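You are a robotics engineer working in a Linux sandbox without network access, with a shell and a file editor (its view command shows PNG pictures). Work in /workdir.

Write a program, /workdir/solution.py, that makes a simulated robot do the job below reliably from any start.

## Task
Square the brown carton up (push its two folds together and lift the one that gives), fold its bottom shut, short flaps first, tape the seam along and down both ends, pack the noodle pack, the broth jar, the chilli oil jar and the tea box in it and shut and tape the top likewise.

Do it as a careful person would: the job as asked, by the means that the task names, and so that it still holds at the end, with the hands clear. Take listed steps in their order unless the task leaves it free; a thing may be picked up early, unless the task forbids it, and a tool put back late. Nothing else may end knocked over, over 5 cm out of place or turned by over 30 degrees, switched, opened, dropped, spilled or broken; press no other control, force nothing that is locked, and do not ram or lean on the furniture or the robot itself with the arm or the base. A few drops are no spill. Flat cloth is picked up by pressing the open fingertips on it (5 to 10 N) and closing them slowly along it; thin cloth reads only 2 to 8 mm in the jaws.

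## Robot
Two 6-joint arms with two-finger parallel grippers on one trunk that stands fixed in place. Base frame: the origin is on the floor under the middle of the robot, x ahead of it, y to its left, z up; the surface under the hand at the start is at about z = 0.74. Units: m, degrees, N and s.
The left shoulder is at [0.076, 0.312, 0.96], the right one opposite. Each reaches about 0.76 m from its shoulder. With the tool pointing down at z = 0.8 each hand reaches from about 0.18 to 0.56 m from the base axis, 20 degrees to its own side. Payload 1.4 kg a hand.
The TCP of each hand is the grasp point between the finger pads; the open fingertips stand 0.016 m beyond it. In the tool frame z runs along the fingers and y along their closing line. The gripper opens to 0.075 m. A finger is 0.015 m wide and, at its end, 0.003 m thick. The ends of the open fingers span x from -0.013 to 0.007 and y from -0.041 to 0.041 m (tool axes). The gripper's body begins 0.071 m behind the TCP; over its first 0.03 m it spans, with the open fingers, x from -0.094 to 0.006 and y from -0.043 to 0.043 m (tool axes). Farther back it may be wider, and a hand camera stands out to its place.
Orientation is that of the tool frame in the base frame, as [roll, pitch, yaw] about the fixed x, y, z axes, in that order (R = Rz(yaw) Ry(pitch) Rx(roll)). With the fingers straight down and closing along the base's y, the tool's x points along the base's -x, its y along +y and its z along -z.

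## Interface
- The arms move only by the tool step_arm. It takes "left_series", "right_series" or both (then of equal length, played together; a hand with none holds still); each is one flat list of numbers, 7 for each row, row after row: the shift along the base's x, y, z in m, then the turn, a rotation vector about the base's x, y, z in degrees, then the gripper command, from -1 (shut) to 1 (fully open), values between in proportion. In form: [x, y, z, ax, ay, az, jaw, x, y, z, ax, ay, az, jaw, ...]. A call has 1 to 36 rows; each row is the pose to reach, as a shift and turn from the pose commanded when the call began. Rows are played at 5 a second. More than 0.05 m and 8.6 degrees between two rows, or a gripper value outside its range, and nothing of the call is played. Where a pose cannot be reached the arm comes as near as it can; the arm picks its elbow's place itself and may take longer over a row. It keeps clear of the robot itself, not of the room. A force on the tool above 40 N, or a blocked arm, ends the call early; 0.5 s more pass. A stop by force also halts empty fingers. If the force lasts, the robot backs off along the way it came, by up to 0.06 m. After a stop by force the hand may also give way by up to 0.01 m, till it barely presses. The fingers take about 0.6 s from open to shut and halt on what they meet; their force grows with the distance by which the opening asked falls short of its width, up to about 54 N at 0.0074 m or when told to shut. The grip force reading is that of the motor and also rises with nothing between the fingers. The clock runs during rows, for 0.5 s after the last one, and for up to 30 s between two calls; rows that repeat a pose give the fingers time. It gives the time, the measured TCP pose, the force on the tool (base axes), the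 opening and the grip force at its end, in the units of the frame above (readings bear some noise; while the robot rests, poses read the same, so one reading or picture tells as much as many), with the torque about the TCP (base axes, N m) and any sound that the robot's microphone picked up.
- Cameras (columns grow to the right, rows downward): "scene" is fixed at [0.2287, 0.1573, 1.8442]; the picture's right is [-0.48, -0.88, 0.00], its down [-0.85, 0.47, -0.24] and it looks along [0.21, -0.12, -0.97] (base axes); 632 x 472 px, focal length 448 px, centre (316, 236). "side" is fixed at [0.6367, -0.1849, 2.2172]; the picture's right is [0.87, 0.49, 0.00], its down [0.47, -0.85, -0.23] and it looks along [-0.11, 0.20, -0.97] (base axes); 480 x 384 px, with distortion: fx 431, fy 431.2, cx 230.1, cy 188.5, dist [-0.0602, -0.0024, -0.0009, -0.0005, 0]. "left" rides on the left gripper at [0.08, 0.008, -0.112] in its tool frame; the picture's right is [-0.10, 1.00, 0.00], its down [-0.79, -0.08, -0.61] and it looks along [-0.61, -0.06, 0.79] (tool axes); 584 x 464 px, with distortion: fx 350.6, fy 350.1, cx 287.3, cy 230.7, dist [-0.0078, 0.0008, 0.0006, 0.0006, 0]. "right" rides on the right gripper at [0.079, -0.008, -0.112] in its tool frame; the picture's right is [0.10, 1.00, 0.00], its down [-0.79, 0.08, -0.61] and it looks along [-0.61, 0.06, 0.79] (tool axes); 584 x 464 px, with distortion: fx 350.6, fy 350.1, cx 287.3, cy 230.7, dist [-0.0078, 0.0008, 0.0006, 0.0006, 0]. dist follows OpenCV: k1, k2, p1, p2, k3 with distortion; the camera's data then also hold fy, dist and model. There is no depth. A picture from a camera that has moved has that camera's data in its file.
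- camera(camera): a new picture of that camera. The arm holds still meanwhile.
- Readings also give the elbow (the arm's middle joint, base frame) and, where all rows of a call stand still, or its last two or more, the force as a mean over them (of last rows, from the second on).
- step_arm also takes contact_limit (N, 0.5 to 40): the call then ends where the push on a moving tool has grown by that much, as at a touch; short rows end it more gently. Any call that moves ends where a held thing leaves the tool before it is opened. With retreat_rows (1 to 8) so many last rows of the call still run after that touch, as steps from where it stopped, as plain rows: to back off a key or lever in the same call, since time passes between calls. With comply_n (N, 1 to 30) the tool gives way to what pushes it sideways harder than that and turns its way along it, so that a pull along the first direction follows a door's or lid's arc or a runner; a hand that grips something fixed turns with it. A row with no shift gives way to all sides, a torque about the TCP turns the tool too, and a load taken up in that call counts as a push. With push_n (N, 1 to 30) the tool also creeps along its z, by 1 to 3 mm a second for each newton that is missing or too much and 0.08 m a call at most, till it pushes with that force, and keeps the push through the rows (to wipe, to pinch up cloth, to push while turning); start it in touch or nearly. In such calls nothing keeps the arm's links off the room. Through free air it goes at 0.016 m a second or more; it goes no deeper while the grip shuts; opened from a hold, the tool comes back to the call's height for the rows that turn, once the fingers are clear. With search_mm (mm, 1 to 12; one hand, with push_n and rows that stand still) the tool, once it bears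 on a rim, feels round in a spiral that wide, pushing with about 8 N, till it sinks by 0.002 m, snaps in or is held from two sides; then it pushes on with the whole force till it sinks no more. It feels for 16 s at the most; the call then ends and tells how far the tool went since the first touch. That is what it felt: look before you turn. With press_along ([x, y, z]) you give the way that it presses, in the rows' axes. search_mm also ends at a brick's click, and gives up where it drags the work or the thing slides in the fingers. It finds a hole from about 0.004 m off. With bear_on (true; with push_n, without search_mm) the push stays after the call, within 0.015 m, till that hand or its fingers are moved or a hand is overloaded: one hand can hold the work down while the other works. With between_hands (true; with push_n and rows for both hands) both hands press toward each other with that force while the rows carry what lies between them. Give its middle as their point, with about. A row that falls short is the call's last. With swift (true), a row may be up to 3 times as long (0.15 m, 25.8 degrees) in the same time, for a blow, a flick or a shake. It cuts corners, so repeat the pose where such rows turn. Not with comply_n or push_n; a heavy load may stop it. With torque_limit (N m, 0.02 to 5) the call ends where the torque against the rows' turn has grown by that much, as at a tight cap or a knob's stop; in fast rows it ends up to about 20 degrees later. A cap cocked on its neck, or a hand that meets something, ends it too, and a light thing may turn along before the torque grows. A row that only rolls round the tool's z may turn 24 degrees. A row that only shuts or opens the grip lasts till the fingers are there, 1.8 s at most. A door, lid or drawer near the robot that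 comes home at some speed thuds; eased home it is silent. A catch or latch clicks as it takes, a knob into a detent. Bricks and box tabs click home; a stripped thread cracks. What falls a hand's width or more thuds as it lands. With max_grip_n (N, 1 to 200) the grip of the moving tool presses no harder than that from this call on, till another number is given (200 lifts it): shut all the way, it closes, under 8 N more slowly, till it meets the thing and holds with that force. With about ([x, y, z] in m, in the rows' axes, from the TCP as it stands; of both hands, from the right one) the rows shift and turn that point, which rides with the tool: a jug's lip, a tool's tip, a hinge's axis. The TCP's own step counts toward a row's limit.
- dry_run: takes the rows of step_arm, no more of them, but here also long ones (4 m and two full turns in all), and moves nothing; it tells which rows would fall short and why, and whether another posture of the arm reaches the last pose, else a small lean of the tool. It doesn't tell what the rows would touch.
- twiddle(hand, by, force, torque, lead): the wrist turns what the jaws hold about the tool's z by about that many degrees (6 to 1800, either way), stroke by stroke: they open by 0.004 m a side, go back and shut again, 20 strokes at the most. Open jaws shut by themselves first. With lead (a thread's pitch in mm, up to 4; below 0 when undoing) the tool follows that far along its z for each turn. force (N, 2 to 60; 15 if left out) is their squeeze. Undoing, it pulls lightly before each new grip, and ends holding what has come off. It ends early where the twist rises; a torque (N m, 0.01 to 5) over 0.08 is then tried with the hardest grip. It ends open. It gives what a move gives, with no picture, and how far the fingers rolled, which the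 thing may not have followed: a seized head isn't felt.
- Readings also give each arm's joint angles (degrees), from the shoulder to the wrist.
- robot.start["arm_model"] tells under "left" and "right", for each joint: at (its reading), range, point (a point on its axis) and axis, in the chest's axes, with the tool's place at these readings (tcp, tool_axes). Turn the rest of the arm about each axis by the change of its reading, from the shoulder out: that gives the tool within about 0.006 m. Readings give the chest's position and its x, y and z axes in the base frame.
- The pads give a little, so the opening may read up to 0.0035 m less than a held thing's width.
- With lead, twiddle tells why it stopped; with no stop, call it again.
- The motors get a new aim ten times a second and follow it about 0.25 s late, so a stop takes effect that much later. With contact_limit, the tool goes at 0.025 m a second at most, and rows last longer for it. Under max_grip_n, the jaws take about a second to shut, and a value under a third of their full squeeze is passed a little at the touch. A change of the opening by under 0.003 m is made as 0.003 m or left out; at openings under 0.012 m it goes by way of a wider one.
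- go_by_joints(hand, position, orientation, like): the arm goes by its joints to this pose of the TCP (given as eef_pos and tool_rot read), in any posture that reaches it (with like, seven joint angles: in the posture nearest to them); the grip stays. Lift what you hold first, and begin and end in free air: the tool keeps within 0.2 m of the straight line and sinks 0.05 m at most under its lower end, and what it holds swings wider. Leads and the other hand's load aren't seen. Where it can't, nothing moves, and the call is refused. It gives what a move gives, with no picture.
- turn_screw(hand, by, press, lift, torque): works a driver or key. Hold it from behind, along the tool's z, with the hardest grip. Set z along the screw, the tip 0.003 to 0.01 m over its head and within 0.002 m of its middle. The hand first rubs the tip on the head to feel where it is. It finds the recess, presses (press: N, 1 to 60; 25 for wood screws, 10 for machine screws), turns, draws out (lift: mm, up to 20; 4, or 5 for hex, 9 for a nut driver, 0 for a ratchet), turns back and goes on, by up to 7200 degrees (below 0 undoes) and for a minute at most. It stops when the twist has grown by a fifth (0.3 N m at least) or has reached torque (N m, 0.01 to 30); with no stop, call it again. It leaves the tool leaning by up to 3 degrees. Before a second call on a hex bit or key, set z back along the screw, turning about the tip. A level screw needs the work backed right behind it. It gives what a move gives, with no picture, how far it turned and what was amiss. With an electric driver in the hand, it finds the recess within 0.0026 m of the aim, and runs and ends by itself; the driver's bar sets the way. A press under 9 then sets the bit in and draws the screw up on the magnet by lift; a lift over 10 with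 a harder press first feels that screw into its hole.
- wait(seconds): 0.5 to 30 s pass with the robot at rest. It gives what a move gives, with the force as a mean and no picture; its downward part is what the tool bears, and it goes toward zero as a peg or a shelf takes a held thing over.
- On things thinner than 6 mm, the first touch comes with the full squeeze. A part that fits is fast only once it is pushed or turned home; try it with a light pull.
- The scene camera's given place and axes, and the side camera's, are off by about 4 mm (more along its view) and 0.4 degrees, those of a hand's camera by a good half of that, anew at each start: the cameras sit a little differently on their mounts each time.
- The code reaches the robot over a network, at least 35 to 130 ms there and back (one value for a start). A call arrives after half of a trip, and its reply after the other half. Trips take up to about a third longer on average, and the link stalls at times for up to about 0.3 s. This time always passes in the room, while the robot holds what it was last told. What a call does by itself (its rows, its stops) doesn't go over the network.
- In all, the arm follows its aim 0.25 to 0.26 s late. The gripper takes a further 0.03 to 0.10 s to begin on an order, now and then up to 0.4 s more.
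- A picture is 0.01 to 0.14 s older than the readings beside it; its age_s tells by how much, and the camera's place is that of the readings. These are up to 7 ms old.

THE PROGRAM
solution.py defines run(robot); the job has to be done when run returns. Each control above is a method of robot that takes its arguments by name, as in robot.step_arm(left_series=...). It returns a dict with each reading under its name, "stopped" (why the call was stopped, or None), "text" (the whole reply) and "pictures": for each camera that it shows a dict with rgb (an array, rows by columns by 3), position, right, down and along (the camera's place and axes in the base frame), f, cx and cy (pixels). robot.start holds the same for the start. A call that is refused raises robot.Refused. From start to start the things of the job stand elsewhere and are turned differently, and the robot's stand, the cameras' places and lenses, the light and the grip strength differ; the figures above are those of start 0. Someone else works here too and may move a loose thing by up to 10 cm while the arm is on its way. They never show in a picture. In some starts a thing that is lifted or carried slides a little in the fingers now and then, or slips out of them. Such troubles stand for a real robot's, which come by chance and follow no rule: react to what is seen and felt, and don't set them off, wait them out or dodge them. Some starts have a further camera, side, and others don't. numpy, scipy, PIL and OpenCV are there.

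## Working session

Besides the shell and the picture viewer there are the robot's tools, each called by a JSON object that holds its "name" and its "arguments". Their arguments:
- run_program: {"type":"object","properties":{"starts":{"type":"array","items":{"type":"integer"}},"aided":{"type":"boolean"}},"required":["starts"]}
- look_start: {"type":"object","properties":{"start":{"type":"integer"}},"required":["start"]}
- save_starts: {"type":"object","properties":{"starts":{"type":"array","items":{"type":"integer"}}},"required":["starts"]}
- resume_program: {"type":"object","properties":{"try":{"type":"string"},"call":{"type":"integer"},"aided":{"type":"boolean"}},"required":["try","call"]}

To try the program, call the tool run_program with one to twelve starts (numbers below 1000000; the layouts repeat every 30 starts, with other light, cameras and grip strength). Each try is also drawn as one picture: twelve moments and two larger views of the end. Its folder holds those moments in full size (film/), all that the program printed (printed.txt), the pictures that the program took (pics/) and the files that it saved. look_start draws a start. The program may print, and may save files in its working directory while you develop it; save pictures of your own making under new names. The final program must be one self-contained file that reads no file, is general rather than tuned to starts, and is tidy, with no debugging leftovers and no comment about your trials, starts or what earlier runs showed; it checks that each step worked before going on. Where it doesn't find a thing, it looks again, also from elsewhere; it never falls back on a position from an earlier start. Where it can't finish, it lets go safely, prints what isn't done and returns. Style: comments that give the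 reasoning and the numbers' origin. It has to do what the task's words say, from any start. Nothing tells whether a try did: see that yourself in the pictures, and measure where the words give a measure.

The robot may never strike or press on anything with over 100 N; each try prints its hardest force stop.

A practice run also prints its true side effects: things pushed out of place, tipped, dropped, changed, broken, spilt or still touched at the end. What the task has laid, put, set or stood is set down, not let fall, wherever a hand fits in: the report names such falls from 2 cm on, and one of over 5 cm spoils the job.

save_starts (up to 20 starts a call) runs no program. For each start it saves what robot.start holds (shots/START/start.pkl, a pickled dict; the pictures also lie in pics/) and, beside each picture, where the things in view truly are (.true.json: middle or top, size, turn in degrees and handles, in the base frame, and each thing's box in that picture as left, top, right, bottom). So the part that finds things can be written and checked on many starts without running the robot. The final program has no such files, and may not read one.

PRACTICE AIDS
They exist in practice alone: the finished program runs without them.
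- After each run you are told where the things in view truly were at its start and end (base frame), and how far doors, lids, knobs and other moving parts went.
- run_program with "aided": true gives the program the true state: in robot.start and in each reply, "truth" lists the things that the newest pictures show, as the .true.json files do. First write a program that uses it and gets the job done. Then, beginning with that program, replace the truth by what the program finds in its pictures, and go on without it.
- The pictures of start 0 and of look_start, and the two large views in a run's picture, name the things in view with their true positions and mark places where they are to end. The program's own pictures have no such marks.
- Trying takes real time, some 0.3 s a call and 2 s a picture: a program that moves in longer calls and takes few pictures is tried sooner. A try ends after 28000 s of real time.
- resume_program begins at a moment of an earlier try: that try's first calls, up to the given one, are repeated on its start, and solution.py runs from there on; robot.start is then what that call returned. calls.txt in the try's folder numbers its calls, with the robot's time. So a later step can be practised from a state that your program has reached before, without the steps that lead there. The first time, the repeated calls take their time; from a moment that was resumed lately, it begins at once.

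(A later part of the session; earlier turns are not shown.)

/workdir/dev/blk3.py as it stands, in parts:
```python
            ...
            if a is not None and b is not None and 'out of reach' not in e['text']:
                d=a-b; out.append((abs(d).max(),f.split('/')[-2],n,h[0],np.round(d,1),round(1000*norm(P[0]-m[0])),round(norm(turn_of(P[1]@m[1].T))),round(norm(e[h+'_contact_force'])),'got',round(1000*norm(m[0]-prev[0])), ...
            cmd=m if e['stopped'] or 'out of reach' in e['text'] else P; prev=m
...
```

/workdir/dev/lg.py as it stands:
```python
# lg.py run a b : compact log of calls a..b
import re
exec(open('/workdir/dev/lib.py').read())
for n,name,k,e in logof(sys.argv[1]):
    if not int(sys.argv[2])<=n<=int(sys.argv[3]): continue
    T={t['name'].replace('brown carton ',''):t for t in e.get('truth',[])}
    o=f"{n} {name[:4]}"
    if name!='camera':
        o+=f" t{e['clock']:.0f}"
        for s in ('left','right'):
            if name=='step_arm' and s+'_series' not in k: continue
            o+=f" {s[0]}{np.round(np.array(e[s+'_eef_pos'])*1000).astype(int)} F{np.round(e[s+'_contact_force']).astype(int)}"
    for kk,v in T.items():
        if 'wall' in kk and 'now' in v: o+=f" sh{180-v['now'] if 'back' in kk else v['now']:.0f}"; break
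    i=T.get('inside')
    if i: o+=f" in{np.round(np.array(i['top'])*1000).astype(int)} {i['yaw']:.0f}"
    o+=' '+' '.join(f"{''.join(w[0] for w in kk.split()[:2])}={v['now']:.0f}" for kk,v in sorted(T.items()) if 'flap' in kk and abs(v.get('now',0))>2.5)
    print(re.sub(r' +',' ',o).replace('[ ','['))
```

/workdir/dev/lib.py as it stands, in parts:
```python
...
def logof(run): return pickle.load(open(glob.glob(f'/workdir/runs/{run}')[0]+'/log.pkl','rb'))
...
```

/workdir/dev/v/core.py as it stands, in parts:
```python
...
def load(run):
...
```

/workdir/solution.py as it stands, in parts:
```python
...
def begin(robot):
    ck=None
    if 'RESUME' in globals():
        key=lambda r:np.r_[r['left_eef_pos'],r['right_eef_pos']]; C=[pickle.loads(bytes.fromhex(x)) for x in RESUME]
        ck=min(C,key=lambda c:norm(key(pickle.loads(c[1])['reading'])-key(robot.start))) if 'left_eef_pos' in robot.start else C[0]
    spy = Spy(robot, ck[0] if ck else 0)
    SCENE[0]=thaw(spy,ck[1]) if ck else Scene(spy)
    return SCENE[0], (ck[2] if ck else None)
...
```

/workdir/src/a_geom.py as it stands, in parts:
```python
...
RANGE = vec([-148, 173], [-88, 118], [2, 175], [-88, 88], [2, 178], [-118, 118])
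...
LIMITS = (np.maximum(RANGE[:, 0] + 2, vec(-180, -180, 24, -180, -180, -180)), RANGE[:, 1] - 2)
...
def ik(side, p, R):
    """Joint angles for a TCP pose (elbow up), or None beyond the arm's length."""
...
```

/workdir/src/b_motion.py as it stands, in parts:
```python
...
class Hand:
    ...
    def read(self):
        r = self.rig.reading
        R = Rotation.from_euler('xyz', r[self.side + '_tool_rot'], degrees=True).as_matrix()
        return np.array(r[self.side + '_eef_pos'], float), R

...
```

{"name": "run_program", "arguments": {"starts": [0,1,5,14,28], "aided": true}}

```text
start 0: the program ran to its end; ended at 373 s after 167 calls; force stops 0; side effects: none; picture: runs/062_start0/film.png
truly, at the start (base frame, m): brown carton middle [0.494, 0.032, 0.742], turned -79.0 degrees; noodle pack middle [0.526, 0.315, 0.761], turned 98.0 degrees; brown carton inside top [0.455, 0.024, 0.813], turned -79.0 degrees; broth jar middle [0.611, -0.252, 0.773], turned -84.0 degrees; chilli oil jar middle [0.682, -0.185, 0.769], turned -12.0 degrees; tea box middle [0.739, 0.296, 0.77], turned -172.0 degrees; red tape gun middle [0.588, -0.437, 0.769], turned -8.0 degrees; brown carton right bottom flap middle [0.453, -0.16, 0.744], turned to -0.0 degrees (shut 90.0, open 0.0); brown carton back bottom flap middle [0.441, -0.121, 0.751], turned to 0.0 degrees (shut 90.0, open 0.0)
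truly, at the end (base frame, m): brown carton middle [0.453, -0.233, 0.856], turned -12.0 degrees; noodle pack middle [0.298, 0.428, 0.761], turned -90.0 degrees; brown carton inside top [0.468, -0.163, 0.896], turned -12.0 degrees; broth jar middle [0.611, -0.252, 0.773], turned -84.0 degrees; chilli oil jar middle [0.294, -0.461, 0.769], turned -142.0 degrees; tea box middle [0.739, 0.296, 0.77], turned -172.0 degrees; brown carton back bottom flap middle [0.49, -0.094, 0.938], turned to 0.6 degrees (shut 90.0, open 0.0); brown carton front bottom flap middle [0.456, -0.219, 0.935], turned to 24.0 degrees (shut 90.0, open 0.0); brown carton right bottom flap middle [0.547, -0.178, 0.893], turned to 99.1 degrees (shut 90.0, open 0.0); brown carton left bottom flap middle [0.396, -0.149, 0.893], turned to 98.5 degrees (shut 90.0, open 0.0); brown carton back wall middle [0.49, -0.094, 0.856], turned to 92.8 degrees (shut 90.0, open 0.0); brown carton right wall middle [0.581, -0.187, 0.856], turned to 87.2 degrees (shut 90.0, open 0.0); brown carton left wall middle [0.362, -0.14, 0.856], turned to 87.2 degrees (shut 90.0, open 0.0); brown carton back top flap middle [0.49, -0.094, 0.775], turned to -0.0 degrees (shut 90.0, open 0.0); brown carton left top flap middle [0.362, -0.14, 0.779], turned to 0.3 degrees (shut 90.0, open 0.0); brown carton front top flap middle [0.453, -0.232, 0.775], turned to 1.2 degrees (shut 90.0, open 0.0)
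truly, parts that move: brown carton right bottom flap turns from 90 (shut) to 0 (open) degrees: -0 at the start, -0.1 to 163.7 on the way, 99.1 at the end; brown carton back bottom flap turns from 90 (shut) to 0 (open) degrees: 0 at the start, -15.8 to 11 on the way, 0.6 at the end; brown carton left bottom flap turns from 90 (shut) to 0 (open) degrees: 0 at the start, 0 to 162.6 on the way, 98.5 at the end; brown carton front bottom flap turns from 90 (shut) to 0 (open) degrees: 0 at the start, -3 to 42.3 on the way, 24 at the end; brown carton left wall turns from 90 (shut) to 0 (open) degrees: 2 at the start, 2 to 135 on the way, 87.2 at the end; brown carton left top flap turns from 90 (shut) to 0 (open) degrees: 0 at the start, 0 to 0.3 on the way, 0.3 at the end; brown carton front top flap turns from 90 (shut) to 0 (open) degrees: 0 at the start, 0 to 1.9 on the way, 1.2 at the end; brown carton back wall turns from 90 (shut) to 0 (open) degrees: 178 at the start, 45 to 178 on the way, 92.8 at the end
== clear call 76 t=168 cpu=19
== square call 104 t=236 cpu=20
== stood call 112 t=262 cpu=20
  (151) STOP stopped in row 6 (left hand): the held thing left the tool; the commanded pose is now the measured one
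== shorts call 153 t=345 cpu=23
(167) hold |l [0.402 0.024 0.856] e[-39  31 -46] F[ 3.9 -2.5 -6.2] |r [ 0.483 -0.142  0.934] e[ 3 -1 -1] F[-0.9  0.2  0.7]
(167) bottom up [481, -38, -38, 90, 90, 90, 90, 90, 0, 0, 0, 0] shear 87 in [0.468, -0.163, 0.896] -12.0 fb=24 lb=98 rb=99
== hold call 167 t=373 cpu=23

start 1: the program ran to its end; ended at 512 s after 264 calls; force stops 0; side effects: kit carton front bottom is still touched; picture: runs/062_start1/film.png
truly, at the start (base frame, m): brown carton middle [0.444, 0.194, 0.742], turned 22.0 degrees; noodle pack middle [0.727, 0.392, 0.761], turned 137.0 degrees; brown carton inside top [0.459, 0.157, 0.813], turned 22.0 degrees; broth jar middle [0.602, -0.006, 0.773], turned -91.0 degrees; chilli oil jar middle [0.483, -0.045, 0.769], turned -54.0 degrees; tea box middle [0.422, 0.391, 0.77], turned 138.0 degrees; brown carton left top flap middle [0.378, 0.25, 0.748], turned to 0.0 degrees (shut 90.0, open 0.0); brown carton front top flap middle [0.413, 0.269, 0.742], turned to 0.0 degrees (shut 90.0, open 0.0); brown carton left wall middle [0.407, 0.179, 0.748], turned to 2.0 degrees (shut 90.0, open 0.0); red tape gun middle [0.438, -0.26, 0.769], turned 15.0 degrees; brown carton left bottom flap middle [0.436, 0.107, 0.748], turned to 0.0 degrees (shut 90.0, open 0.0); brown carton front bottom flap middle [0.475, 0.118, 0.742], turned to 0.0 degrees (shut 90.0, open 0.0); brown carton back top flap middle [0.543, 0.322, 0.751], turned to 0.0 degrees (shut 90.0, open 0.0); brown carton back wall middle [0.574, 0.246, 0.751], turned to 178.0 degrees (shut 90.0, open 0.0); brown carton back bottom flap middle [0.604, 0.171, 0.751], turned to 0.0 degrees (shut 90.0, open 0.0); brown carton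 right bottom flap middle [0.64, 0.19, 0.744], turned to -0.0 degrees (shut 90.0, open 0.0)
truly, at the end (base frame, m): brown carton middle [0.458, -0.213, 0.856], turned -9.0 degrees; noodle pack middle [0.727, 0.392, 0.761], turned 137.0 degrees; brown carton inside top [0.469, -0.142, 0.896], turned -9.0 degrees; broth jar middle [0.629, -0.433, 0.773], turned -131.0 degrees; chilli oil jar middle [0.594, -0.335, 0.769], turned -75.0 degrees; tea box middle [0.303, 0.442, 0.77], turned 179.0 degrees; brown carton back bottom flap middle [0.487, -0.073, 0.938], turned to 0.6 degrees (shut 90.0, open 0.0); brown carton front bottom flap middle [0.46, -0.197, 0.934], turned to 26.9 degrees (shut 90.0, open 0.0); brown carton right bottom flap middle [0.548, -0.153, 0.893], turned to 98.8 degrees (shut 90.0, open 0.0); brown carton left bottom flap middle [0.396, -0.132, 0.893], turned to 98.4 degrees (shut 90.0, open 0.0); brown carton back wall middle [0.487, -0.072, 0.856], turned to 92.8 degrees (shut 90.0, open 0.0); brown carton right wall middle [0.583, -0.16, 0.856], turned to 87.2 degrees (shut 90.0, open 0.0); brown carton left wall middle [0.362, -0.125, 0.856], turned to 87.2 degrees (shut 90.0, open 0.0); brown carton back top flap middle [0.487, -0.072, 0.775], turned to -0.2 degrees (shut 90.0, open 0.0); brown carton left top flap middle [0.363, -0.125, 0.779], turned to 1.3 degrees (shut 90.0, open 0.0); brown carton front top flap middle [0.458, -0.212, 0.775], turned to 1.3 degrees (shut 90.0, open 0.0)
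truly, parts that move: brown carton left top flap turns from 90 (shut) to 0 (open) degrees: 0 at the start, 0 to 3.5 on the way, 1.3 at the end; brown carton front top flap turns from 90 (shut) to 0 (open) degrees: 0 at the start, 0 to 2.2 on the way, 1.3 at the end; brown carton left wall turns from 90 (shut) to 0 (open) degrees: 2 at the start, 2 to 135 on the way, 87.2 at the end; brown carton left bottom flap turns from 90 (shut) to 0 (open) degrees: 0 at the start, 0 to 162.4 on the way, 98.4 at the end; brown carton front bottom flap turns from 90 (shut) to 0 (open) degrees: 0 at the start, -1.4 to 60.7 on the way, 26.9 at the end; brown carton back top flap turns from 90 (shut) to 0 (open) degrees: 0 at the start, -0.8 to 1.2 on the way, -0.2 at the end; brown carton back wall turns from 90 (shut) to 0 (open) degrees: 178 at the start, 45 to 178 on the way, 92.8 at the end; brown carton back bottom flap turns from 90 (shut) to 0 (open) degrees: 0 at the start, -15.9 to 13.3 on the way, 0.6 at the end
== clear call 151 t=278 cpu=32
== square call 202 t=382 cpu=34
== stood call 211 t=410 cpu=34
  (249) STOP stopped in row 6 (left hand): the held thing left the tool; the commanded pose is now the measured one
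== shorts call 251 t=484 cpu=36
(264) hold |l [0.407 0.024 0.856] e[-38  31 -46] F[ 2.9 -2.4 -6.9] |r [ 0.5   -0.134  0.938] e[ 4  2 -1] F[-1.7 -1.3  1. ]
(264) bottom up [485, -38, -37, 90, 90, 90, 90, 90, 0, 0, 0, 0] shear 87 in [0.469, -0.142, 0.896] -9.0 fb=27 lb=98 rb=99
== hold call 264 t=512 cpu=36

start 5: the program ran to its end; ended at 383 s after 185 calls; force stops 0; side effects: kit carton back bottom is still touched; picture: runs/062_start5/film.png
truly, at the start (base frame, m): brown carton middle [0.54, 0.168, 0.742], turned -99.0 degrees; noodle pack middle [0.491, 0.386, 0.761], turned 1.0 degrees; brown carton inside top [0.501, 0.174, 0.813], turned -99.0 degrees; broth jar middle [0.595, -0.118, 0.773], turned -20.0 degrees; chilli oil jar middle [0.684, -0.182, 0.769], turned 87.0 degrees; tea box middle [0.641, 0.407, 0.77], turned -4.0 degrees; brown carton left bottom flap middle [0.47, 0.22, 0.748], turned to 0.0 degrees (shut 90.0, open 0.0); brown carton front bottom flap middle [0.46, 0.181, 0.742], turned to 0.0 degrees (shut 90.0, open 0.0); brown carton left wall middle [0.546, 0.208, 0.748], turned to 2.0 degrees (shut 90.0, open 0.0); brown carton back bottom flap middle [0.438, 0.043, 0.751], turned to 0.0 degrees (shut 90.0, open 0.0); brown carton left top flap middle [0.623, 0.196, 0.748], turned to 0.0 degrees (shut 90.0, open 0.0); brown carton front top flap middle [0.62, 0.156, 0.742], turned to 0.0 degrees (shut 90.0, open 0.0); brown carton right bottom flap middle [0.436, 0.002, 0.744], turned to -0.0 degrees (shut 90.0, open 0.0); brown carton back wall middle [0.519, 0.03, 0.751], turned to 178.0 degrees (shut 90.0, open 0.0); brown carton right wall middle [0.512, -0.01, 0.744], turned to 2.0 degrees (shut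 90.0, open 0.0)
truly, at the end (base frame, m): brown carton middle [0.428, -0.132, 0.856], turned -26.0 degrees; noodle pack middle [0.491, 0.386, 0.761], turned 1.0 degrees; brown carton inside top [0.46, -0.067, 0.896], turned -26.0 degrees; broth jar middle [0.601, -0.338, 0.773], turned -30.0 degrees; chilli oil jar middle [0.619, -0.438, 0.769], turned 8.0 degrees; tea box middle [0.641, 0.407, 0.77], turned -4.0 degrees; brown carton back bottom flap middle [0.485, -0.03, 0.925], turned to 50.0 degrees (shut 90.0, open 0.0); brown carton front bottom flap middle [0.441, -0.106, 0.924], turned to 52.7 degrees (shut 90.0, open 0.0); brown carton left bottom flap middle [0.393, -0.036, 0.893], turned to 98.6 degrees (shut 90.0, open 0.0); brown carton back wall middle [0.497, -0.006, 0.856], turned to 92.8 degrees (shut 90.0, open 0.0); brown carton right bottom flap middle [0.532, -0.101, 0.893], turned to 99.0 degrees (shut 90.0, open 0.0); brown carton left wall middle [0.362, -0.019, 0.856], turned to 87.2 degrees (shut 90.0, open 0.0); brown carton right wall middle [0.563, -0.118, 0.856], turned to 87.2 degrees (shut 90.0, open 0.0); brown carton back top flap middle [0.497, -0.006, 0.775], turned to 0.2 degrees (shut 90.0, open 0.0); brown carton left top flap middle [0.363, -0.02, 0.779], turned to 1.3 degrees (shut 90.0, open 0.0); brown carton front top flap middle [0.429, -0.131, 0.775], turned to 1.9 degrees (shut 90.0, open 0.0)
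truly, parts that move: brown carton left bottom flap turns from 90 (shut) to 0 (open) degrees: 0 at the start, 0 to 162.8 on the way, 98.6 at the end; brown carton front bottom flap turns from 90 (shut) to 0 (open) degrees: 0 at the start, -3.7 to 90.9 on the way, 52.7 at the end; brown carton left wall turns from 90 (shut) to 0 (open) degrees: 2 at the start, 2 to 135 on the way, 87.2 at the end; brown carton back bottom flap turns from 90 (shut) to 0 (open) degrees: 0 at the start, -17.9 to 66.1 on the way, 50 at the end; brown carton left top flap turns from 90 (shut) to 0 (open) degrees: 0 at the start, 0 to 3.1 on the way, 1.3 at the end; brown carton front top flap turns from 90 (shut) to 0 (open) degrees: 0 at the start, -1.5 to 9.8 on the way, 1.9 at the end; brown carton right bottom flap turns from 90 (shut) to 0 (open) degrees: -0 at the start, -0.1 to 163.4 on the way, 99 at the end; brown carton back wall turns from 90 (shut) to 0 (open) degrees: 178 at the start, 45 to 178 on the way, 92.8 at the end
== clear call 93 t=186 cpu=23
== square call 121 t=252 cpu=24
== stood call 130 t=278 cpu=25
== shorts call 170 t=357 cpu=27
  (184) STOP stopped in row 14 (left hand): the arm was blocked (hand on something outside); the commanded pose is now the measured one
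(185) hold |l [ 0.474 -0.011  0.939] e[ 5 -1 12] F[ 1.6 -1.8 -2.6] |r [ 0.45  -0.085  1.004] e[-9 57 52] F[ -8.9 -16.   -7.4]
(185) bottom up [480, -41, -35, 90, 90, 90, 90, 90, 0, 0, 0, 0] shear 87 in [0.46, -0.067, 0.896] -26.0 bb=50 fb=53 lb=99 rb=99
== hold call 185 t=383 cpu=27

start 14: the program ran to its end; ended at 486 s after 240 calls; force stops 0; side effects: none; picture: runs/062_start14/film.png
truly, at the start (base frame, m): noodle pack middle [0.52, 0.389, 0.761], turned -94.0 degrees; brown carton inside top [0.544, 0.147, 0.813], turned 155.0 degrees; broth jar middle [0.472, -0.12, 0.773], turned 109.0 degrees; chilli oil jar middle [0.657, -0.098, 0.769], turned -44.0 degrees; tea box middle [0.62, 0.395, 0.77], turned 103.0 degrees; brown carton right bottom flap middle [0.396, 0.256, 0.744], turned to -0.0 degrees (shut 90.0, open 0.0); brown carton back bottom flap middle [0.434, 0.243, 0.751], turned to 0.0 degrees (shut 90.0, open 0.0); brown carton right wall middle [0.363, 0.186, 0.744], turned to 2.0 degrees (shut 90.0, open 0.0); brown carton back wall middle [0.4, 0.169, 0.751], turned to 178.0 degrees (shut 90.0, open 0.0)
truly, at the end (base frame, m): brown carton middle [0.259, -0.021, 0.856], turned -95.0 degrees; noodle pack middle [0.291, 0.43, 0.761], turned -91.0 degrees; brown carton inside top [0.33, -0.027, 0.896], turned -95.0 degrees; broth jar middle [0.29, -0.438, 0.773], turned -161.0 degrees; chilli oil jar middle [0.375, -0.441, 0.769], turned -163.0 degrees; tea box middle [0.62, 0.395, 0.77], turned 103.0 degrees; brown carton left bottom flap middle [0.337, 0.05, 0.909], turned to 72.0 degrees (shut 90.0, open 0.0); brown carton right bottom flap middle [0.324, -0.108, 0.915], turned to 61.9 degrees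 (shut 90.0, open 0.0); brown carton left wall middle [0.34, 0.084, 0.856], turned to 89.3 degrees (shut 90.0, open 0.0); brown carton right wall middle [0.321, -0.139, 0.856], turned to 89.3 degrees (shut 90.0, open 0.0); brown carton front bottom flap middle [0.258, -0.021, 0.938], turned to -1.5 degrees (shut 90.0, open 0.0); brown carton back bottom flap middle [0.406, -0.035, 0.938], turned to -7.3 degrees (shut 90.0, open 0.0); brown carton left top flap middle [0.34, 0.084, 0.779], turned to 0.0 degrees (shut 90.0, open 0.0); brown carton right top flap middle [0.321, -0.139, 0.779], turned to -0.0 degrees (shut 90.0, open 0.0); brown carton back wall middle [0.402, -0.034, 0.856], turned to 90.7 degrees (shut 90.0, open 0.0); brown carton front top flap middle [0.26, -0.021, 0.775], turned to 1.7 degrees (shut 90.0, open 0.0)
truly, parts that move: brown carton right bottom flap turns from 90 (shut) to 0 (open) degrees: -0 at the start, -0.1 to 104.5 on the way, 61.9 at the end; brown carton back bottom flap turns from 90 (shut) to 0 (open) degrees: 0 at the start, -19.8 to 0.6 on the way, -7.3 at the end; brown carton right wall turns from 90 (shut) to 0 (open) degrees: 2 at the start, 2 to 97 on the way, 89.3 at the end; brown carton back wall turns from 90 (shut) to 0 (open) degrees: 178 at the start, 45 to 178 on the way, 90.7 at the end; brown carton back top flap turns from 90 (shut) to 0 (open) degrees: 0 at the start, 0 to 1.6 on the way, 0.3 at the end; brown carton front bottom flap turns from 90 (shut) to 0 (open) degrees: 0 at the start, -4.9 to 0.4 on the way, -1.5 at the end; brown carton left bottom flap turns from 90 (shut) to 0 (open) degrees: 0 at the start, 0 to 120.1 on the way, 72 at the end; brown carton left wall turns from 90 (shut) to 0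 (open) degrees: 2 at the start, 2 to 135 on the way, 89.3 at the end
== clear call 86 t=179 cpu=20
  (96) left hand out of reach, : row 13 (row 13: the arm would meet the other arm; short by 0.009 m and 2.0 degrees)
== square call 143 t=300 cpu=22
== stood call 154 t=331 cpu=22
(240)   File "solution.py", line 2079, in run
    try: main(sc, extra)
         ~~~~^^^^^^^^^^^
  File "solution.py", line 2101, in main
    fold_shorts(sc); cage(sc,TAPE_AT,TAPE_YAW+2); lid=Lid(sc.carton).look(sc); checkpoint('shorts')
    ~~~~~~~~~~~^^^^
  File "solution.py", line 1962, in fold_shorts
    raise Stuck('the short flaps do not stay folded')
<run_path>.Stuck: the short flaps do not stay folded

start 28: the program ran to its end; ended at 432 s after 242 calls; force stops 0; side effects: none; picture: runs/062_start28/film.png
truly, at the start (base frame, m): noodle pack middle [0.497, 0.446, 0.761], turned 63.0 degrees; brown carton inside top [0.484, 0.146, 0.813], turned 165.0 degrees; broth jar middle [0.688, -0.145, 0.773], turned -163.0 degrees; chilli oil jar middle [0.721, -0.06, 0.769], turned 75.0 degrees; tea box middle [0.615, 0.413, 0.77], turned -171.0 degrees; red tape gun middle [0.529, -0.328, 0.769], turned 28.0 degrees; brown carton right bottom flap middle [0.321, 0.23, 0.744], turned to -0.0 degrees (shut 90.0, open 0.0); brown carton back bottom flap middle [0.361, 0.223, 0.751], turned to 0.0 degrees (shut 90.0, open 0.0); brown carton back wall middle [0.339, 0.145, 0.751], turned to 178.0 degrees (shut 90.0, open 0.0)
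truly, at the end (base frame, m): brown carton middle [0.417, 0.044, 0.742], turned -89.0 degrees; noodle pack middle [0.497, 0.446, 0.761], turned 63.0 degrees; brown carton inside top [0.378, 0.044, 0.813], turned -89.0 degrees; broth jar middle [0.599, -0.338, 0.773], turned 167.0 degrees; chilli oil jar middle [0.721, -0.06, 0.769], turned 75.0 degrees; tea box middle [0.615, 0.413, 0.77], turned -171.0 degrees; brown carton left wall middle [0.417, 0.085, 0.75], turned to 3.6 degrees (shut 90.0, open 0.0); brown carton left bottom flap middle [0.339, 0.084, 0.75], turned to 0.4 degrees (shut 90.0, open 0.0); brown carton left top flap middle [0.494, 0.086, 0.75], turned to 0.1 degrees (shut 90.0, open 0.0); brown carton front bottom flap middle [0.336, 0.043, 0.742], turned to 0.1 degrees (shut 90.0, open 0.0); brown carton front top flap middle [0.499, 0.045, 0.742], turned to 0.0 degrees (shut 90.0, open 0.0); brown carton right wall middle [0.419, -0.136, 0.746], turned to 3.6 degrees (shut 90.0, open 0.0); brown carton right bottom flap middle [0.342, -0.136, 0.746], turned to -0.2 degrees (shut 90.0, open 0.0); brown carton back wall middle [0.419, -0.095, 0.755], turned to 176.4 degrees (shut 90.0, open 0.0); brown carton back bottom flap middle [0.338, -0.096, 0.754], turned to 0.5 degrees (shut 90.0, open 0.0); brown carton right top flap middle [0.497, -0.135, 0.746], turned to 0.4 degrees (shut 90.0, open 0.0)
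truly, parts that move: brown carton right bottom flap turns from 90 (shut) to 0 (open) degrees: -0 at the start, -0.2 to 0.2 on the way, -0.2 at the end; brown carton back bottom flap turns from 90 (shut) to 0 (open) degrees: 0 at the start, 0 to 0.7 on the way, 0.5 at the end; brown carton back wall turns from 90 (shut) to 0 (open) degrees: 178 at the start, 145 to 178 on the way, 176.4 at the end; brown carton front bottom flap turns from 90 (shut) to 0 (open) degrees: 0 at the start, 0 to 0.2 on the way, 0.1 at the end; brown carton left bottom flap turns from 90 (shut) to 0 (open) degrees: 0 at the start, 0 to 0.5 on the way, 0.4 at the end; brown carton back top flap turns from 90 (shut) to 0 (open) degrees: 0 at the start, 0 to 0.7 on the way, 0 at the end; brown carton left wall turns from 90 (shut) to 0 (open) degrees: 2 at the start, 2 to 35 on the way, 3.6 at the end; brown carton front top flap turns from 90 (shut) to 0 (open) degrees: 0 at the start, 0 to 0.2 on the way, 0 at the end
== clear call 69 t=148 cpu=17
  (77) left hand out of reach, : row 9 (row 9: the arm would meet the other arm; short by 0.012 m and 2.0 degrees)
(242)   File "solution.py", line 2079, in run
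    try: main(sc, extra)
         ~~~~^^^^^^^^^^^
  File "solution.py", line 2099, in main
    if sc.carton.state[SHEAR]<20: square_up(sc); checkpoint('square')
                                  ~~~~~~~~~^^^^
  File "solution.py", line 1780, in square_up
    raise Stuck('the carton does not open out')
<run_path>.Stuck: the carton does not open out
```

```bash
cd /workdir && cat /tmp/t6.txt | grep -c STUCK; wc -l /tmp/t6.txt; python3 dev/lg.py 062_start0 147 167 | cut -c1-150; tail -3 runs/062_start0/notes.txt | cut -c1-170;  python3 dev/lg.py 062_start5 171 185 | cut -c1-150;  tail -3 runs/062_start5/notes.txt | cut -c1-170
```

```text
0
31 /tmp/t6.txt
147 step t334 l[439 126 878] F[-8 0 0] r[266 -131 883] F[4 3 0] sh91 in[349 -6 896] -96 bb=-4 lb=99 rb=99
148 step t337 l[411 106 876] F[5 2 -1] r[291 -111 883] F[-4 -5 -1] sh87 in[352 -1 896] -94 bb=-4 lb=99 rb=99
149 step t341 l[436 71 884] F[-6 5 1] r[518 -151 881] F[-10 -1 -1] sh87 in[481 -38 896] -37 lb=99 rb=99
150 step t342 l[436 68 885] F[-3 4 1] r[520 -153 881] F[-10 -1 1] sh87 in[482 -40 896] -36 lb=99 rb=99
151 step t345 l[428 105 899] F[0 0 0] r[526 -191 899] F[0 0 0] sh87 in[481 -39 896] -37 lb=99 rb=99
152 came sh87 in[481 -39 896] -37 lb=99 rb=99
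153 came sh87 in[481 -39 896] -37 lb=99 rb=99
154 step t349 l[428 105 899] F[0 0 0] r[526 -191 899] F[0 0 0] sh87 in[481 -39 896] -37 lb=99 rb=99
155 step t354 l[542 56 975] F[-13 3 -4] r[410 -128 967] F[0 -1 4] sh87 in[481 -39 896] -37 lb=99 rb=99
156 step t355 l[542 56 973] F[2 1 3] r[410 -129 967] F[7 2 1] sh87 in[481 -39 896] -37 lb=99 rb=99
157 step t356 r[408 -127 973] F[6 1 2] sh87 in[481 -39 896] -37 lb=99 rb=99
158 step t357 r[409 -128 968] F[-1 0 2] sh87 in[481 -39 896] -37 lb=99 rb=99
159 step t358 l[527 36 968] F[13 -1 3] r[423 -110 967] F[-5 -3 -2] sh87 in[481 -39 896] -37 lb=99 rb=99
160 step t360 l[514 23 965] F[10 4 -1] r[441 -87 976] F[-9 -7 -1] sh87 in[480 -39 896] -38 bb=10 fb=19 lb=99 rb=99
161 step t361 l[500 7 965] F[16 2 3] r[447 -83 965] F[-10 -8 0] sh87 in[470 -55 896] -35 bb=11 fb=42 lb=99 rb=99
162 step t362 l[456 -24 959] F[4 -2 1] r[465 -64 958] F[-6 -2 -1] sh87 in[456 -107 896] -7 fb=28 lb=98 rb=99
163 step t364 l[463 -6 928] F[5 -2 -2] r[494 -70 939] F[-9 -2 -2] sh87 in[458 -105 896] -7 fb=28 lb=98 rb=99
164 step t366 l[449 5 921] F[6 -2 0] r[502 -72 923] F[-10 -3 -2] sh87 in[458 -105 896] -7 fb=28 lb=98 rb=99
165 step t367 l[449 8 914] F[5 -3 1] r[497 -77 913] F[-8 -2 0] sh87 in[458 -109 896] -8 fb=28 lb=98 rb=99
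166 step t370 l[399 18 873] F[0 0 2] sh87 fb=28 lb=98 rb=99
167 step t373 r[483 -149 948] F[7 2 1] sh87 in[468 -163 896] -12 fb=24 lb=98 rb=99
(153) bottom up [481, -38, -38, 90, 1, 95, 0, 95, 0, 0, 0, 0] shear 87 in [0.481, -0.039, 0.896] -37.0 lb=99 rb=99 sup 0.84 n378 d[1.  1.1 0.2 0. ]
17:7/3 32:8/6 60:1/2 80:4/1 90:3/1
(165) bottom up [481, -38, -38, 90, 1, 95, 0, 95, 0, 0, 0, 0] shear 87 in [0.458, -0.109, 0.896] -8.0 fb=28 lb=98 rb=99
171 step t359 l[423 108 894] F[4 -1 0] r[533 -190 901] F[-6 1 0] sh87 in[480 -40 896] -33 bb=-3 lb=104 rb=105
172 step t363 l[533 64 970] F[-14 3 -4] r[413 -134 976] F[5 0 2] sh87 in[480 -40 896] -33 bb=-3 lb=104 rb=105
173 step t365 l[519 44 964] F[12 -1 2] r[426 -114 970] F[-6 -3 -2] sh87 in[480 -40 896] -33 bb=-3 lb=104 rb=105
174 step t366 l[507 29 961] F[15 3 3] r[442 -96 979] F[-10 -8 0] sh87 in[477 -42 896] -34 bb=12 fb=18 lb=104 rb=103
175 step t368 l[494 17 960] F[12 4 3] r[448 -86 967] F[-9 -8 -1] sh87 in[468 -56 896] -31 bb=13 fb=42 lb=102 rb=101
176 step t369 l[491 8 957] F[11 5 5] r[454 -78 960] F[-9 -8 1] sh87 in[468 -56 896] -31 bb=24 fb=54 lb=102 rb=101
177 step t370 l[486 0 950] F[12 3 5] r[460 -72 949] F[-10 -7 1] sh87 in[468 -56 896] -31 bb=37 fb=68 lb=102 rb=101
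178 step t371 l[470 -3 941] F[10 2 7] r[476 -63 946] F[-12 -5 2] sh92 in[466 -59 896] -29 bb=51 fb=77 ft=3 lb=99 rb=99
179 step t372 l[470 1 939] F[8 2 10] r[479 -64 943] F[-14 -5 5] sh91 in[468 -55 896] -29 bb=52 bt=3 fb=78 lb=99 rb=99
180 step t374 l[470 2 931] F[4 0 9] r[479 -66 931] F[-12 -2 7] sh91 in[470 -50 896] -29 bb=62 bt=7 fb=87 lb=99 rb=99
181 step t375 l[471 3 928] F[6 -2 11] r[479 -68 927] F[-12 0 8] sh91 in[470 -49 896] -29 bb=66 bt=8 fb=91 lb=99 rb=99
182 step t376 l[471 4 927] F[4 -3 11] r[479 -70 926] F[-9 3 12] sh91 in[470 -49 896] -29 bb=66 bt=8 fb=91 lb=99 rb=99
183 step t377 l[472 6 925] F[4 -4 11] r[478 -73 926] F[-4 7 12] sh91 in[469 -52 896] -29 bb=66 bt=5 fb=91 lb=99 rb=99
184 step t381 l[460 1 930] F[0 1 3] sh90 in[463 -62 896] -29 bb=66 fb=91 ft=10 lb=99 rb=100
185 step t383 r[452 -94 1019] F[-1 0 -4] sh87 in[460 -67 896] -26 bb=50 fb=53 lb=99 rb=99
(170) bottom up [480, -41, -35, 90, 1, 100, -7, 99, 0, 0, 0, 0] shear 87 in [0.48, -0.04, 0.896] -33.0 bb=-3 lb=104 rb=105 sup 0.89 n231 d[0.8 0.4 0.1 0. ]
17:6/5 32:7/5 43:8/7 55:8/8 67:9/6 67:11/9 76:12/8 79:12/9 80:12/12 80:13/14
(183) bottom up [480, -41, -35, 90, 1, 100, -7, 99, 0, 0, 0, 0] shear 91 in [0.469, -0.052, 0.896] -29.0 bb=66 bt=5 fb=91 lb=99 rb=99
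```

```bash
cd /workdir && grep -v lying runs/062_start14/notes.txt | cut -c1-150; python3 dev/lg.py 062_start14 163 182 | cut -c1-140; python3 dev/lg.py 062_start28 95 242 | awk '/step/{t=$3; sub("t","",t); if (t-p>=6) {print q; print}; p=t; q=$0}' | cut -c1-140 | tail -16
```

```text
 car [3 1]1 tap [78  3]-166 noo [ 9 10]1 bro [10 -2] chi [5 1] tea [5 2]5
(154) bottom up [344, 2, -92, 79, -1, 1, -5, 0, 0, 0, 0, 0] shear 80 in [0.341, 0.013, 0.896] -92.0 bb=-5 sup 0.89 n278 d[1.1 0.5 0.2 0.2]
(167) bottom up [354, -9, -91, 93, -1, 1, -5, 0, 0, 0, 0, 0] shear 94 in [0.349, -0.017, 0.896] -91.0 bb=-5 sup 0.74 n268 d[0.6 0.5 0.1 0.3]
13:5/22 19:6/28 27:5/26 36:4/25 45:4/25 52:3/27 61:5/27 67:4/28 76:3/28 88:6/27 93:9/28 95:9/29 97:9/29 102:9/25
(189) bottom up [354, -9, -91, 93, -1, 1, -5, 0, 0, 0, 0, 0] shear 87 in [0.364, 0.009, 0.896] -81.0 bb=-5 lb=111 rb=104
(192) bottom up [354, -1, -89, 90, -1, 56, -2, 62, 0, 0, 0, 0] shear 92 in [0.347, -0.005, 0.896] -89.0 bb=-5 lb=66 rb=62 sup 0.88 n291 d[0.7 0.8 0.2 
19:8/21 29:7/26 41:8/23 52:8/27 63:9/25 69:7/27 75:7/29 81:9/29 86:9/28 91:11/28 95:9/29 98:9/30 100:10/29 100:9/30
(213) bottom up [354, -1, -89, 90, -1, 56, -2, 62, 0, 0, 0, 0] shear 87 in [0.365, 0.003, 0.896] -79.0 bb=-7 lb=118 rb=100
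(216) bottom up [345, -11, -92, 90, -1, 66, -7, 72, 0, 0, 0, 0] shear 91 in [0.34, -0.016, 0.896] -92.0 bb=-7 lb=70 rb=62 sup 0.86 n260 d[0.7 0.4 0.2 
18:8/18 30:8/21 41:8/23 52:9/25 63:9/24 69:8/25 75:8/27 81:8/26 87:9/28 93:8/27 97:10/27 99:9/27 101:9/28 105:10/27
(237) bottom up [345, -11, -92, 90, -1, 66, -7, 72, 0, 0, 0, 0] shear 88 in [0.357, -0.008, 0.896] -84.0 bb=-7 fb=-5 lb=120 rb=102
(240) bottom up [337, -27, -95, 90, -2, 62, -6, 62, 0, 0, 0, 0] shear 89 in [0.33, -0.027, 0.896] -95.0 bb=-7 lb=72 rb=62 sup 0.80 n273 d[0.7 0.8 0.2 
163 step t354 l[296 108 878] F[-2 2 1] r[404 -127 878] F[-6 0 -1] sh97 in[352 -13 896] -89 bb=-5
164 step t355 l[296 109 878] F[-4 1 0] r[404 -127 878] F[-5 -1 0] sh97 in[352 -13 896] -89 bb=-5
165 step t357 l[263 128 884] F[3 -3 1] r[418 -179 888] F[-8 1 -1] sh94 in[349 -17 896] -91 bb=-5
166 came sh94 in[349 -17 896] -91 bb=-5
167 came sh94 in[349 -17 896] -91 bb=-5
168 step t359 l[261 129 882] F[2 -2 1] r[418 -180 888] F[-9 0 -2] sh94 in[349 -17 896] -91 bb=-5
169 step t368 l[345 146 947] F[-6 -2 0] r[327 -311 961] F[1 0 2] sh94 in[349 -17 896] -91 bb=-5
170 step t371 l[346 146 947] F[-5 -3 -1] r[341 -198 942] F[0 -1 3] sh94 in[349 -17 896] -91 bb=-5
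171 step t372 l[355 151 962] F[-1 -1 -3] r[342 -180 939] F[-5 0 0] sh94 in[349 -17 896] -91 bb=-5
172 step t373 r[350 -180 945] F[-4 0 -2] sh94 in[349 -17 896] -91 bb=-5
173 step t374 r[343 -179 949] F[6 -2 0] sh94 in[349 -17 896] -91 bb=-5
174 step t375 l[343 118 954] F[5 3 1] r[340 -156 947] F[6 -4 1] sh93 in[350 -17 896] -91 bb=-5
175 step t377 l[344 99 952] F[1 5 -2] r[342 -137 950] F[1 -5 -1] sh89 in[350 -21 896] -91 bb=-5 lb=10 rb=11
176 step t379 l[358 93 956] F[-2 4 -3] r[369 -133 941] F[-3 -5 -2] sh89 in[350 -21 896] -91 bb=-5 lb=14 rb=21
177 step t380 l[360 81 963] F[-3 5 1] r[373 -128 941] F[-7 -6 1] sh89 in[350 -21 896] -91 bb=-5 lb=23 rb=28
178 step t381 l[362 74 960] F[-6 6 1] r[375 -121 938] F[-6 -6 0] sh89 in[353 -21 896] -92 bb=-5 lb=30 rb=38
179 step t383 l[362 67 955] F[-5 5 0] r[382 -114 938] F[-6 -6 0] sh89 in[356 -17 896] -90 bb=-5 lb=42 rb=44
180 step t384 l[362 63 949] F[-5 5 2] r[385 -108 936] F[-6 -8 0] sh89 in[358 -14 896] -88 bb=-5 lb=51 rb=50
181 step t385 l[362 60 938] F[-2 4 3] r[392 -100 934] F[-4 -8 3] sh88 in[361 -8 896] -85 bb=-5 lb=66 rb=53
182 step t386 l[359 58 933] F[0 4 6] r[395 -96 932] F[-1 -7 6] sh87 in[361 -4 896] -84 bb=-5 lb=74 rb=59

95 step t193 r[327 -126 788] F[7 3 -3] sh2 in[413 102 814] -120 
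116 step t222 l[429 197 748] F[3 7 3] r[420 -183 754] F[7 -7 -5] sh2 
117 step t230 l[443 184 748] F[-3 4 8] r[397 -183 840] F[6 -8 -2] sh3 
131 step t247 l[449 178 750] F[2 9 4] r[386 -200 756] F[4 -4 -3] sh2 in[393 65 813] -97 
132 step t255 l[455 163 749] F[-1 4 5] r[374 -197 839] F[0 -7 -4] sh14 in[397 64 829] -100 
158 step t292 l[411 193 748] F[3 8 3] r[420 -186 753] F[1 -6 -3] sh2 in[379 71 814] -86 
159 step t300 l[424 181 747] F[-1 5 8] r[397 -187 842] F[6 -10 -1] sh4 in[383 81 838] -92 
173 step t316 l[432 174 749] F[4 10 4] r[379 -206 759] F[3 -4 -4] sh2 in[378 59 813] -95 
174 step t324 l[432 152 747] F[-5 1 7] r[365 -198 846] F[2 -6 -1] sh35 in[376 40 817] -99 
212 step t376 l[451 187 749] F[4 11 4] r[406 -191 757] F[5 -4 -5] sh4 in[401 72 813] -94 
213 step t384 l[445 151 746] F[-1 -5 5] r[384 -163 846] F[2 -1 -4] sh18 in[378 58 843] -95 
239 step t421 l[421 198 748] F[3 7 3] r[417 -178 753] F[6 -6 -4] sh4 in[390 77 813] -88 
240 step t428 l[421 166 746] F[0 -3 3] r[391 -162 844] F[6 -2 -2] sh17 in[378 59 843] -90 
```

```bash
cd /workdir && cat > /tmp/a.py <<'E'
exec(open('/workdir/dev/lib.py').read())
L={n:(k,e) for n,name,k,e in logof('062_start14')}
for n in (165,169,170,174,176,182,186):
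    k,e=L[n]; R=Rotation.from_euler('xyz',e['right_tool_rot'],degrees=True).as_matrix()
    print(n,e['right_joint angles'],np.round(ik('right',np.array(e['right_eef_pos']),R)), e['left_joint angles'])
print(LIMITS,RANGE.T)
E
python3 /tmp/a.py; sed -n '/^def ik/,/^def slack/p' src/a_geom.py; grep -n "LIMITS\b" src/a_geom.py | head -3
```

```text
165 [6.9, 34.1, 0.0, 85.2, 75.0, 49.2, -110.6] [   7.   34.   85.   75.   49. -111.] [24.5, -21.6, 0.0, 154.6, 8.2, 56.2, -33.8]
169 [-13.5, 5.6, 0.0, 104.3, 71.9, 60.6, -52.2] [-13.   6. 104.  72.  61. -52.] [2.8, 9.1, 0.0, 117.8, 53.6, 21.0, -90.2]
170 [-5.2, 7.7, 0.0, 117.1, 63.2, 27.7, -98.2] [ -5.   8. 117.  63.  28. -98.] [2.8, 9.1, 0.0, 117.7, 53.6, 21.0, -90.2]
174 [2.6, 4.3, 0.0, 120.5, 50.5, 25.7, -84.7] [  3.   4. 121.  50.  26. -85.] [7.8, 6.1, 0.0, 121.1, 41.0, 19.6, -77.4]
176 [15.0, 0.8, 0.0, 119.2, 36.1, 47.7, -67.8] [ 15.   1. 119.  36.  48. -68.] [17.7, 3.5, 0.0, 116.2, 35.8, 38.3, -63.2]
182 [27.7, 6.8, 0.0, 112.4, 31.9, 68.7, -58.9] [ 28.   7. 113.  32.  69. -59.] [30.4, 9.9, 0.0, 108.2, 38.3, 58.4, -53.9]
186 [31.4, 10.3, 0.0, 112.1, 27.5, 73.1, -57.2] [ 31.  10. 112.  27.  73. -57.] [33.5, 14.2, 0.0, 108.2, 37.3, 63.3, -52.0]
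(array([-146.,  -86.,   24.,  -86.,    4., -116.]), array([171., 116., 173.,  86., 176., 116.])) [[-148.  -88.    2.  -88.    2. -118.]
 [ 173.  118.  175.   88.  178.  118.]]
def ik(side, p, R):
    """Joint angles for a TCP pose (elbow up), or None beyond the arm's length."""
    s = SIDE[side]
    centre = p - R @ HAND - mount(side)
    swing = heading(centre)
    M = Rz(-swing) @ R @ Ry(-90)
    pitch = np.degrees(np.arctan2(-M[2, 0], M[0, 0]))
    yaw = np.degrees(np.arcsin(np.clip(M[1, 0], -1, 1)))
    roll = np.degrees(np.arctan2(-M[1, 2], M[1, 1]))
    r = np.hypot(centre[0], centre[1]) - 0.02 - WRIST * cosd(pitch)
    z = centre[2] + WRIST * sind(pitch)
    fore = np.hypot(FORE, FORE_RISE)
    c = (r * r + z * z - UPPER ** 2 - fore ** 2) / (2 * UPPER * fore)
    if abs(c) > 1:
        return None
    bend = np.arccos(c)
    q2 = np.degrees(np.arctan2(r, z) - np.arctan2(fore * np.sin(bend), UPPER + fore * c))
    q3 = np.degrees(bend + np.arctan2(FORE_RISE, FORE))
    return vec(-s * swing, q2, q3, wrap(pitch - q2 - q3 + 90), 90 + s * yaw, -s * roll)


def slack(q):
92:LIMITS = (np.maximum(RANGE[:, 0] + 2, vec(-180, -180, 24, -180, -180, -180)), RANGE[:, 1] - 2)
```

```bash
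cd /workdir && cat > /tmp/a.py <<'E'
exec(open('/workdir/dev/lib.py').read())
L={n:(k,e) for n,name,k,e in logof('062_start14')}
k,e=L[96]; print([l for l in e['text'].split('\n') if not l.startswith(('left_','right_','chest'))], len(k['left_series'])//7, e['clock']-L[95][1]['clock'], e['left_eef_pos'],e['right_eef_pos'],e['left_joint angles'],e['right_joint angles'])
print([x for x in e if x not in ('text','truth')])
import collections
c=collections.Counter()
for r in glob.glob('/workdir/runs/0[56]*/log.pkl'):
    for n,name,k,e in pickle.load(open(r,'rb')):
        for l in e['text'].split('\n'):
            if not l.startswith(('left_','right_','chest','clock')): c[re.sub(r'[-\d.]+','#',l)[:200]]+=1
for l,n in c.most_common(30): print(n,l)
E
sed -i '1a import re' /tmp/a.py; python3 /tmp/a.py; grep -l go_by_joints runs/*/solution.py | head -3; sed -n '/^def gripper/,/^class Thing/p' src/c_shapes.py; sed -n '/^def limbs/,/^def /p' src/*.py
```

```text
['clock: 210.6', 'left hand out of reach, approached as far as the arm can: row 13 (row 13: the arm would meet the other arm; short by 0.009 m and 2.0 degrees)', "left joints allow a turn about the tool's z of: [0.0, -120.0]", "right joints allow a turn about the tool's z of: [120.0, -120.0]"] 14 3.4000000000000057 [0.2956, 0.1231, 0.7636] [0.2833, -0.059, 0.7659] [36.0, 27.6, 0.0, 123.8, 22.3, 88.8, 1.5] [48.0, 35.1, 0.0, 110.4, 31.5, 90.9, -2.8]
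['stopped', 'clock', 'left_eef_pos', 'left_tool_rot', 'left_contact_force', 'left_ft_torque', 'left_width', 'left_grasp_force', 'left_joint angles', 'left_elbow', 'left hand out of reach, approached as far as the arm can', 'right_eef_pos', 'right_tool_rot', 'right_contact_force', 'right_ft_torque', 'right_width', 'right_grasp_force', 'right_joint angles', 'right_elbow', "left joints allow a turn about the tool's z of", "right joints allow a turn about the tool's z of", 'chest position', 'chest axes']
2123 right joints allow a turn about the tool's z of: [#, #]
1734 left joints allow a turn about the tool's z of: [#, #]
951 taken
64 stops so far: #, the hardest at # N
59 stops so far: #
12 the right forearm leant on something, up to # N
6 hardest press of base, trunk or arm so far: # N
6 stopped in row # (left hand): the arm was blocked (hand on something outside); the commanded pose is now the measured one
5 right hand out of reach, approached as far as the arm can: row # (row #: the arm would meet the robot's body; short by # m and # degrees)
5 stopped in row # (right hand): the arm was blocked (forearm on something outside); the commanded pose is now the measured one
4 left hand out of reach, approached as far as the arm can: row # (row #: the arm would meet the other arm; short by # m and # degrees)
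4 stopped in row # (left hand): the held thing left the tool; the commanded pose is now the measured one
3 stopped in row # (left hand): the arm was blocked; the commanded pose is now the measured one
3 stopped in row # (right hand): the force on the tool passed its limit at # N (the readings are from after the stop); the commanded pose is now the measured one
2 stopped in row # (right hand): the arm was blocked; the commanded pose is now the measured one
1 stopped in row # (left hand): the force on the tool passed its limit at # N (the readings are from after the stop); the commanded pose is now the measured one
1 right hand out of reach, approached as far as the arm can: row # (row #: joint # at its end (# is at the shoulder); short by # m and # degrees)
def gripper(width):
    """The hand's convex parts in the tool's axes: the fingers' four, its body, motor and camera.

    Tips and body are as the robot's description gives them; the fingers' taper, the motor and
    the camera's stalk are as the pictures show them.
    """
    parts = []
    for s in (-1, 1):
        def cut(z, back, thick):
            return block((back, 0.007), (s * width / 2, s * (width / 2 + thick)), (z,))
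        middle = cut(-0.022, -0.045, 0.015)
        parts += [np.vstack([cut(0.016, -0.013, 0.003), middle]),
                  np.vstack([middle, cut(-0.055, -0.094, 0.034), cut(-0.068, -0.094, 0.034)])]
    return parts + [block((-0.094, 0.006), (-0.043, 0.043), (-0.09, -0.06)),
                    block((-0.074, -0.014), (-0.03, 0.03), (-0.19, -0.09)),
                    block((-0.02, 0.08), (-0.012, 0.012), (-0.134, -0.118)),
                    block((0.07, 0.108), (-0.022, 0.022), (-0.14, -0.104))]


def limbs(side, q):
    """Balls (centres and radii) that cover the arm from the shoulder to the wrist."""
    points, axes, _, R = links(side, q)
    _, shoulder, elbow, wrist, centre, _ = points
    fore = unit(wrist - elbow)
    rise = elbow + 0.06 * fore + 0.045 * cross(fore, axes[2])       # the forearm is cranked
    chain = [(shoulder, elbow, 6, 0.05), (elbow, rise, 2, 0.05), (rise, wrist, 7, 0.04),
             (wrist, centre, 2, 0.045), (centre - 0.05 * axes[4], centre + 0.05 * axes[4], 3, 0.04)]
    centres = np.vstack([np.linspace(a, b, n) for a, b, n, _ in chain])
    return centres, np.concatenate([np.full(n, r) for _, _, n, r in chain])


# ---------------------------------------------------------------- the things

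# Colours against the grey table, as log(red/green), log(green/blue) and log brightness.
COLOUR = dict(table=(0, 0, -0.15), card=(0.24, 0.32, -0.3), cream=(0.12, 0.16, 0.2),
              gold=(0.2, 0.85, -0.2), brown=(0.45, 0.55, -0.9), red=(1.0, 0.1, -0.8),
              black=(0, 0, -1.5), green=(-0.3, 0.24, -0.7), orange=(0.43, 0.62, -0.3),
              glare=(0, 0, 0.6))
# Gloss pales a colour and shade deepens it; these shades go by the same names.
SHADES = list(COLOUR.items()) + [('green', (-0.12, 0.08, 0.1)), ('orange', (0.35, 0.5, 0)),
                                 ('red', (0.6, 0.05, -0.2))]


class Thing:
def limbs(side, q):
    """Balls (centres and radii) that cover the arm from the shoulder to the wrist."""
    points, axes, _, R = links(side, q)
    _, shoulder, elbow, wrist, centre, _ = points
    fore = unit(wrist - elbow)
    rise = elbow + 0.06 * fore + 0.045 * cross(fore, axes[2])       # the forearm is cranked
    chain = [(shoulder, elbow, 6, 0.05), (elbow, rise, 2, 0.05), (rise, wrist, 7, 0.04),
             (wrist, centre, 2, 0.045), (centre - 0.05 * axes[4], centre + 0.05 * axes[4], 3, 0.04)]
    centres = np.vstack([np.linspace(a, b, n) for a, b, n, _ in chain])
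    return centres, np.concatenate([np.full(n, r) for _, _, n, r in chain])


# ---------------------------------------------------------------- the things

# Colours against the grey table, as log(red/green), log(green/blue) and log brightness.
COLOUR = dict(table=(0, 0, -0.15), card=(0.24, 0.32, -0.3), cream=(0.12, 0.16, 0.2),
              gold=(0.2, 0.85, -0.2), brown=(0.45, 0.55, -0.9), red=(1.0, 0.1, -0.8),
              black=(0, 0, -1.5), green=(-0.3, 0.24, -0.7), orange=(0.43, 0.62, -0.3),
              glare=(0, 0, 0.6))
# Gloss pales a colour and shade deepens it; these shades go by the same names.
SHADES = list(COLOUR.items()) + [('green', (-0.12, 0.08, 0.1)), ('orange', (0.35, 0.5, 0)),
                                 ('red', (0.6, 0.05, -0.2))]


class Thing:
    """A rigid thing of convex parts. Its state is its place on the table (mm) and its heading."""

    def __init__(self, name, shape, size, period, weight):
        self.name, self.size, self.period, self.weight = name, vec(*size), period, weight
        self.shape = [part for part, _ in shape]        # about the middle of the thing
        self.colours = [colour for _, colour in shape]
        self.rest = np.eye(3)                           # which side is up
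        self.state = None
        self.spread = vec(40, 40, 20 * bool(period))    # what a fit may change of the state
        self.dots = dots(self.shape, 0.025) if shape else None
        self.grip = None                                # its pose in the hand that holds it

    @property
    def height(self):
        return abs(self.rest[2]) @ self.size

    def pose(self, state=None):
        x, y, yaw = (self.state if state is None else state)[:3]
        return vec(x / 1000, y / 1000, TABLE + self.height / 2), Rz(yaw) @ self.rest

    def parts(self, state=None):
        return placed(self.shape, *self.pose(state))

    @property
    def centre(self):
        return self.pose()[0]

    @property
    def yaw(self):
        return self.state[2]

    def put(self, p, yaw):
        self.state = np.r_[1000 * p[:2], yaw, self.state[3:] if self.state is not None else []]


def packet(name, size, colour, period, weight):
```

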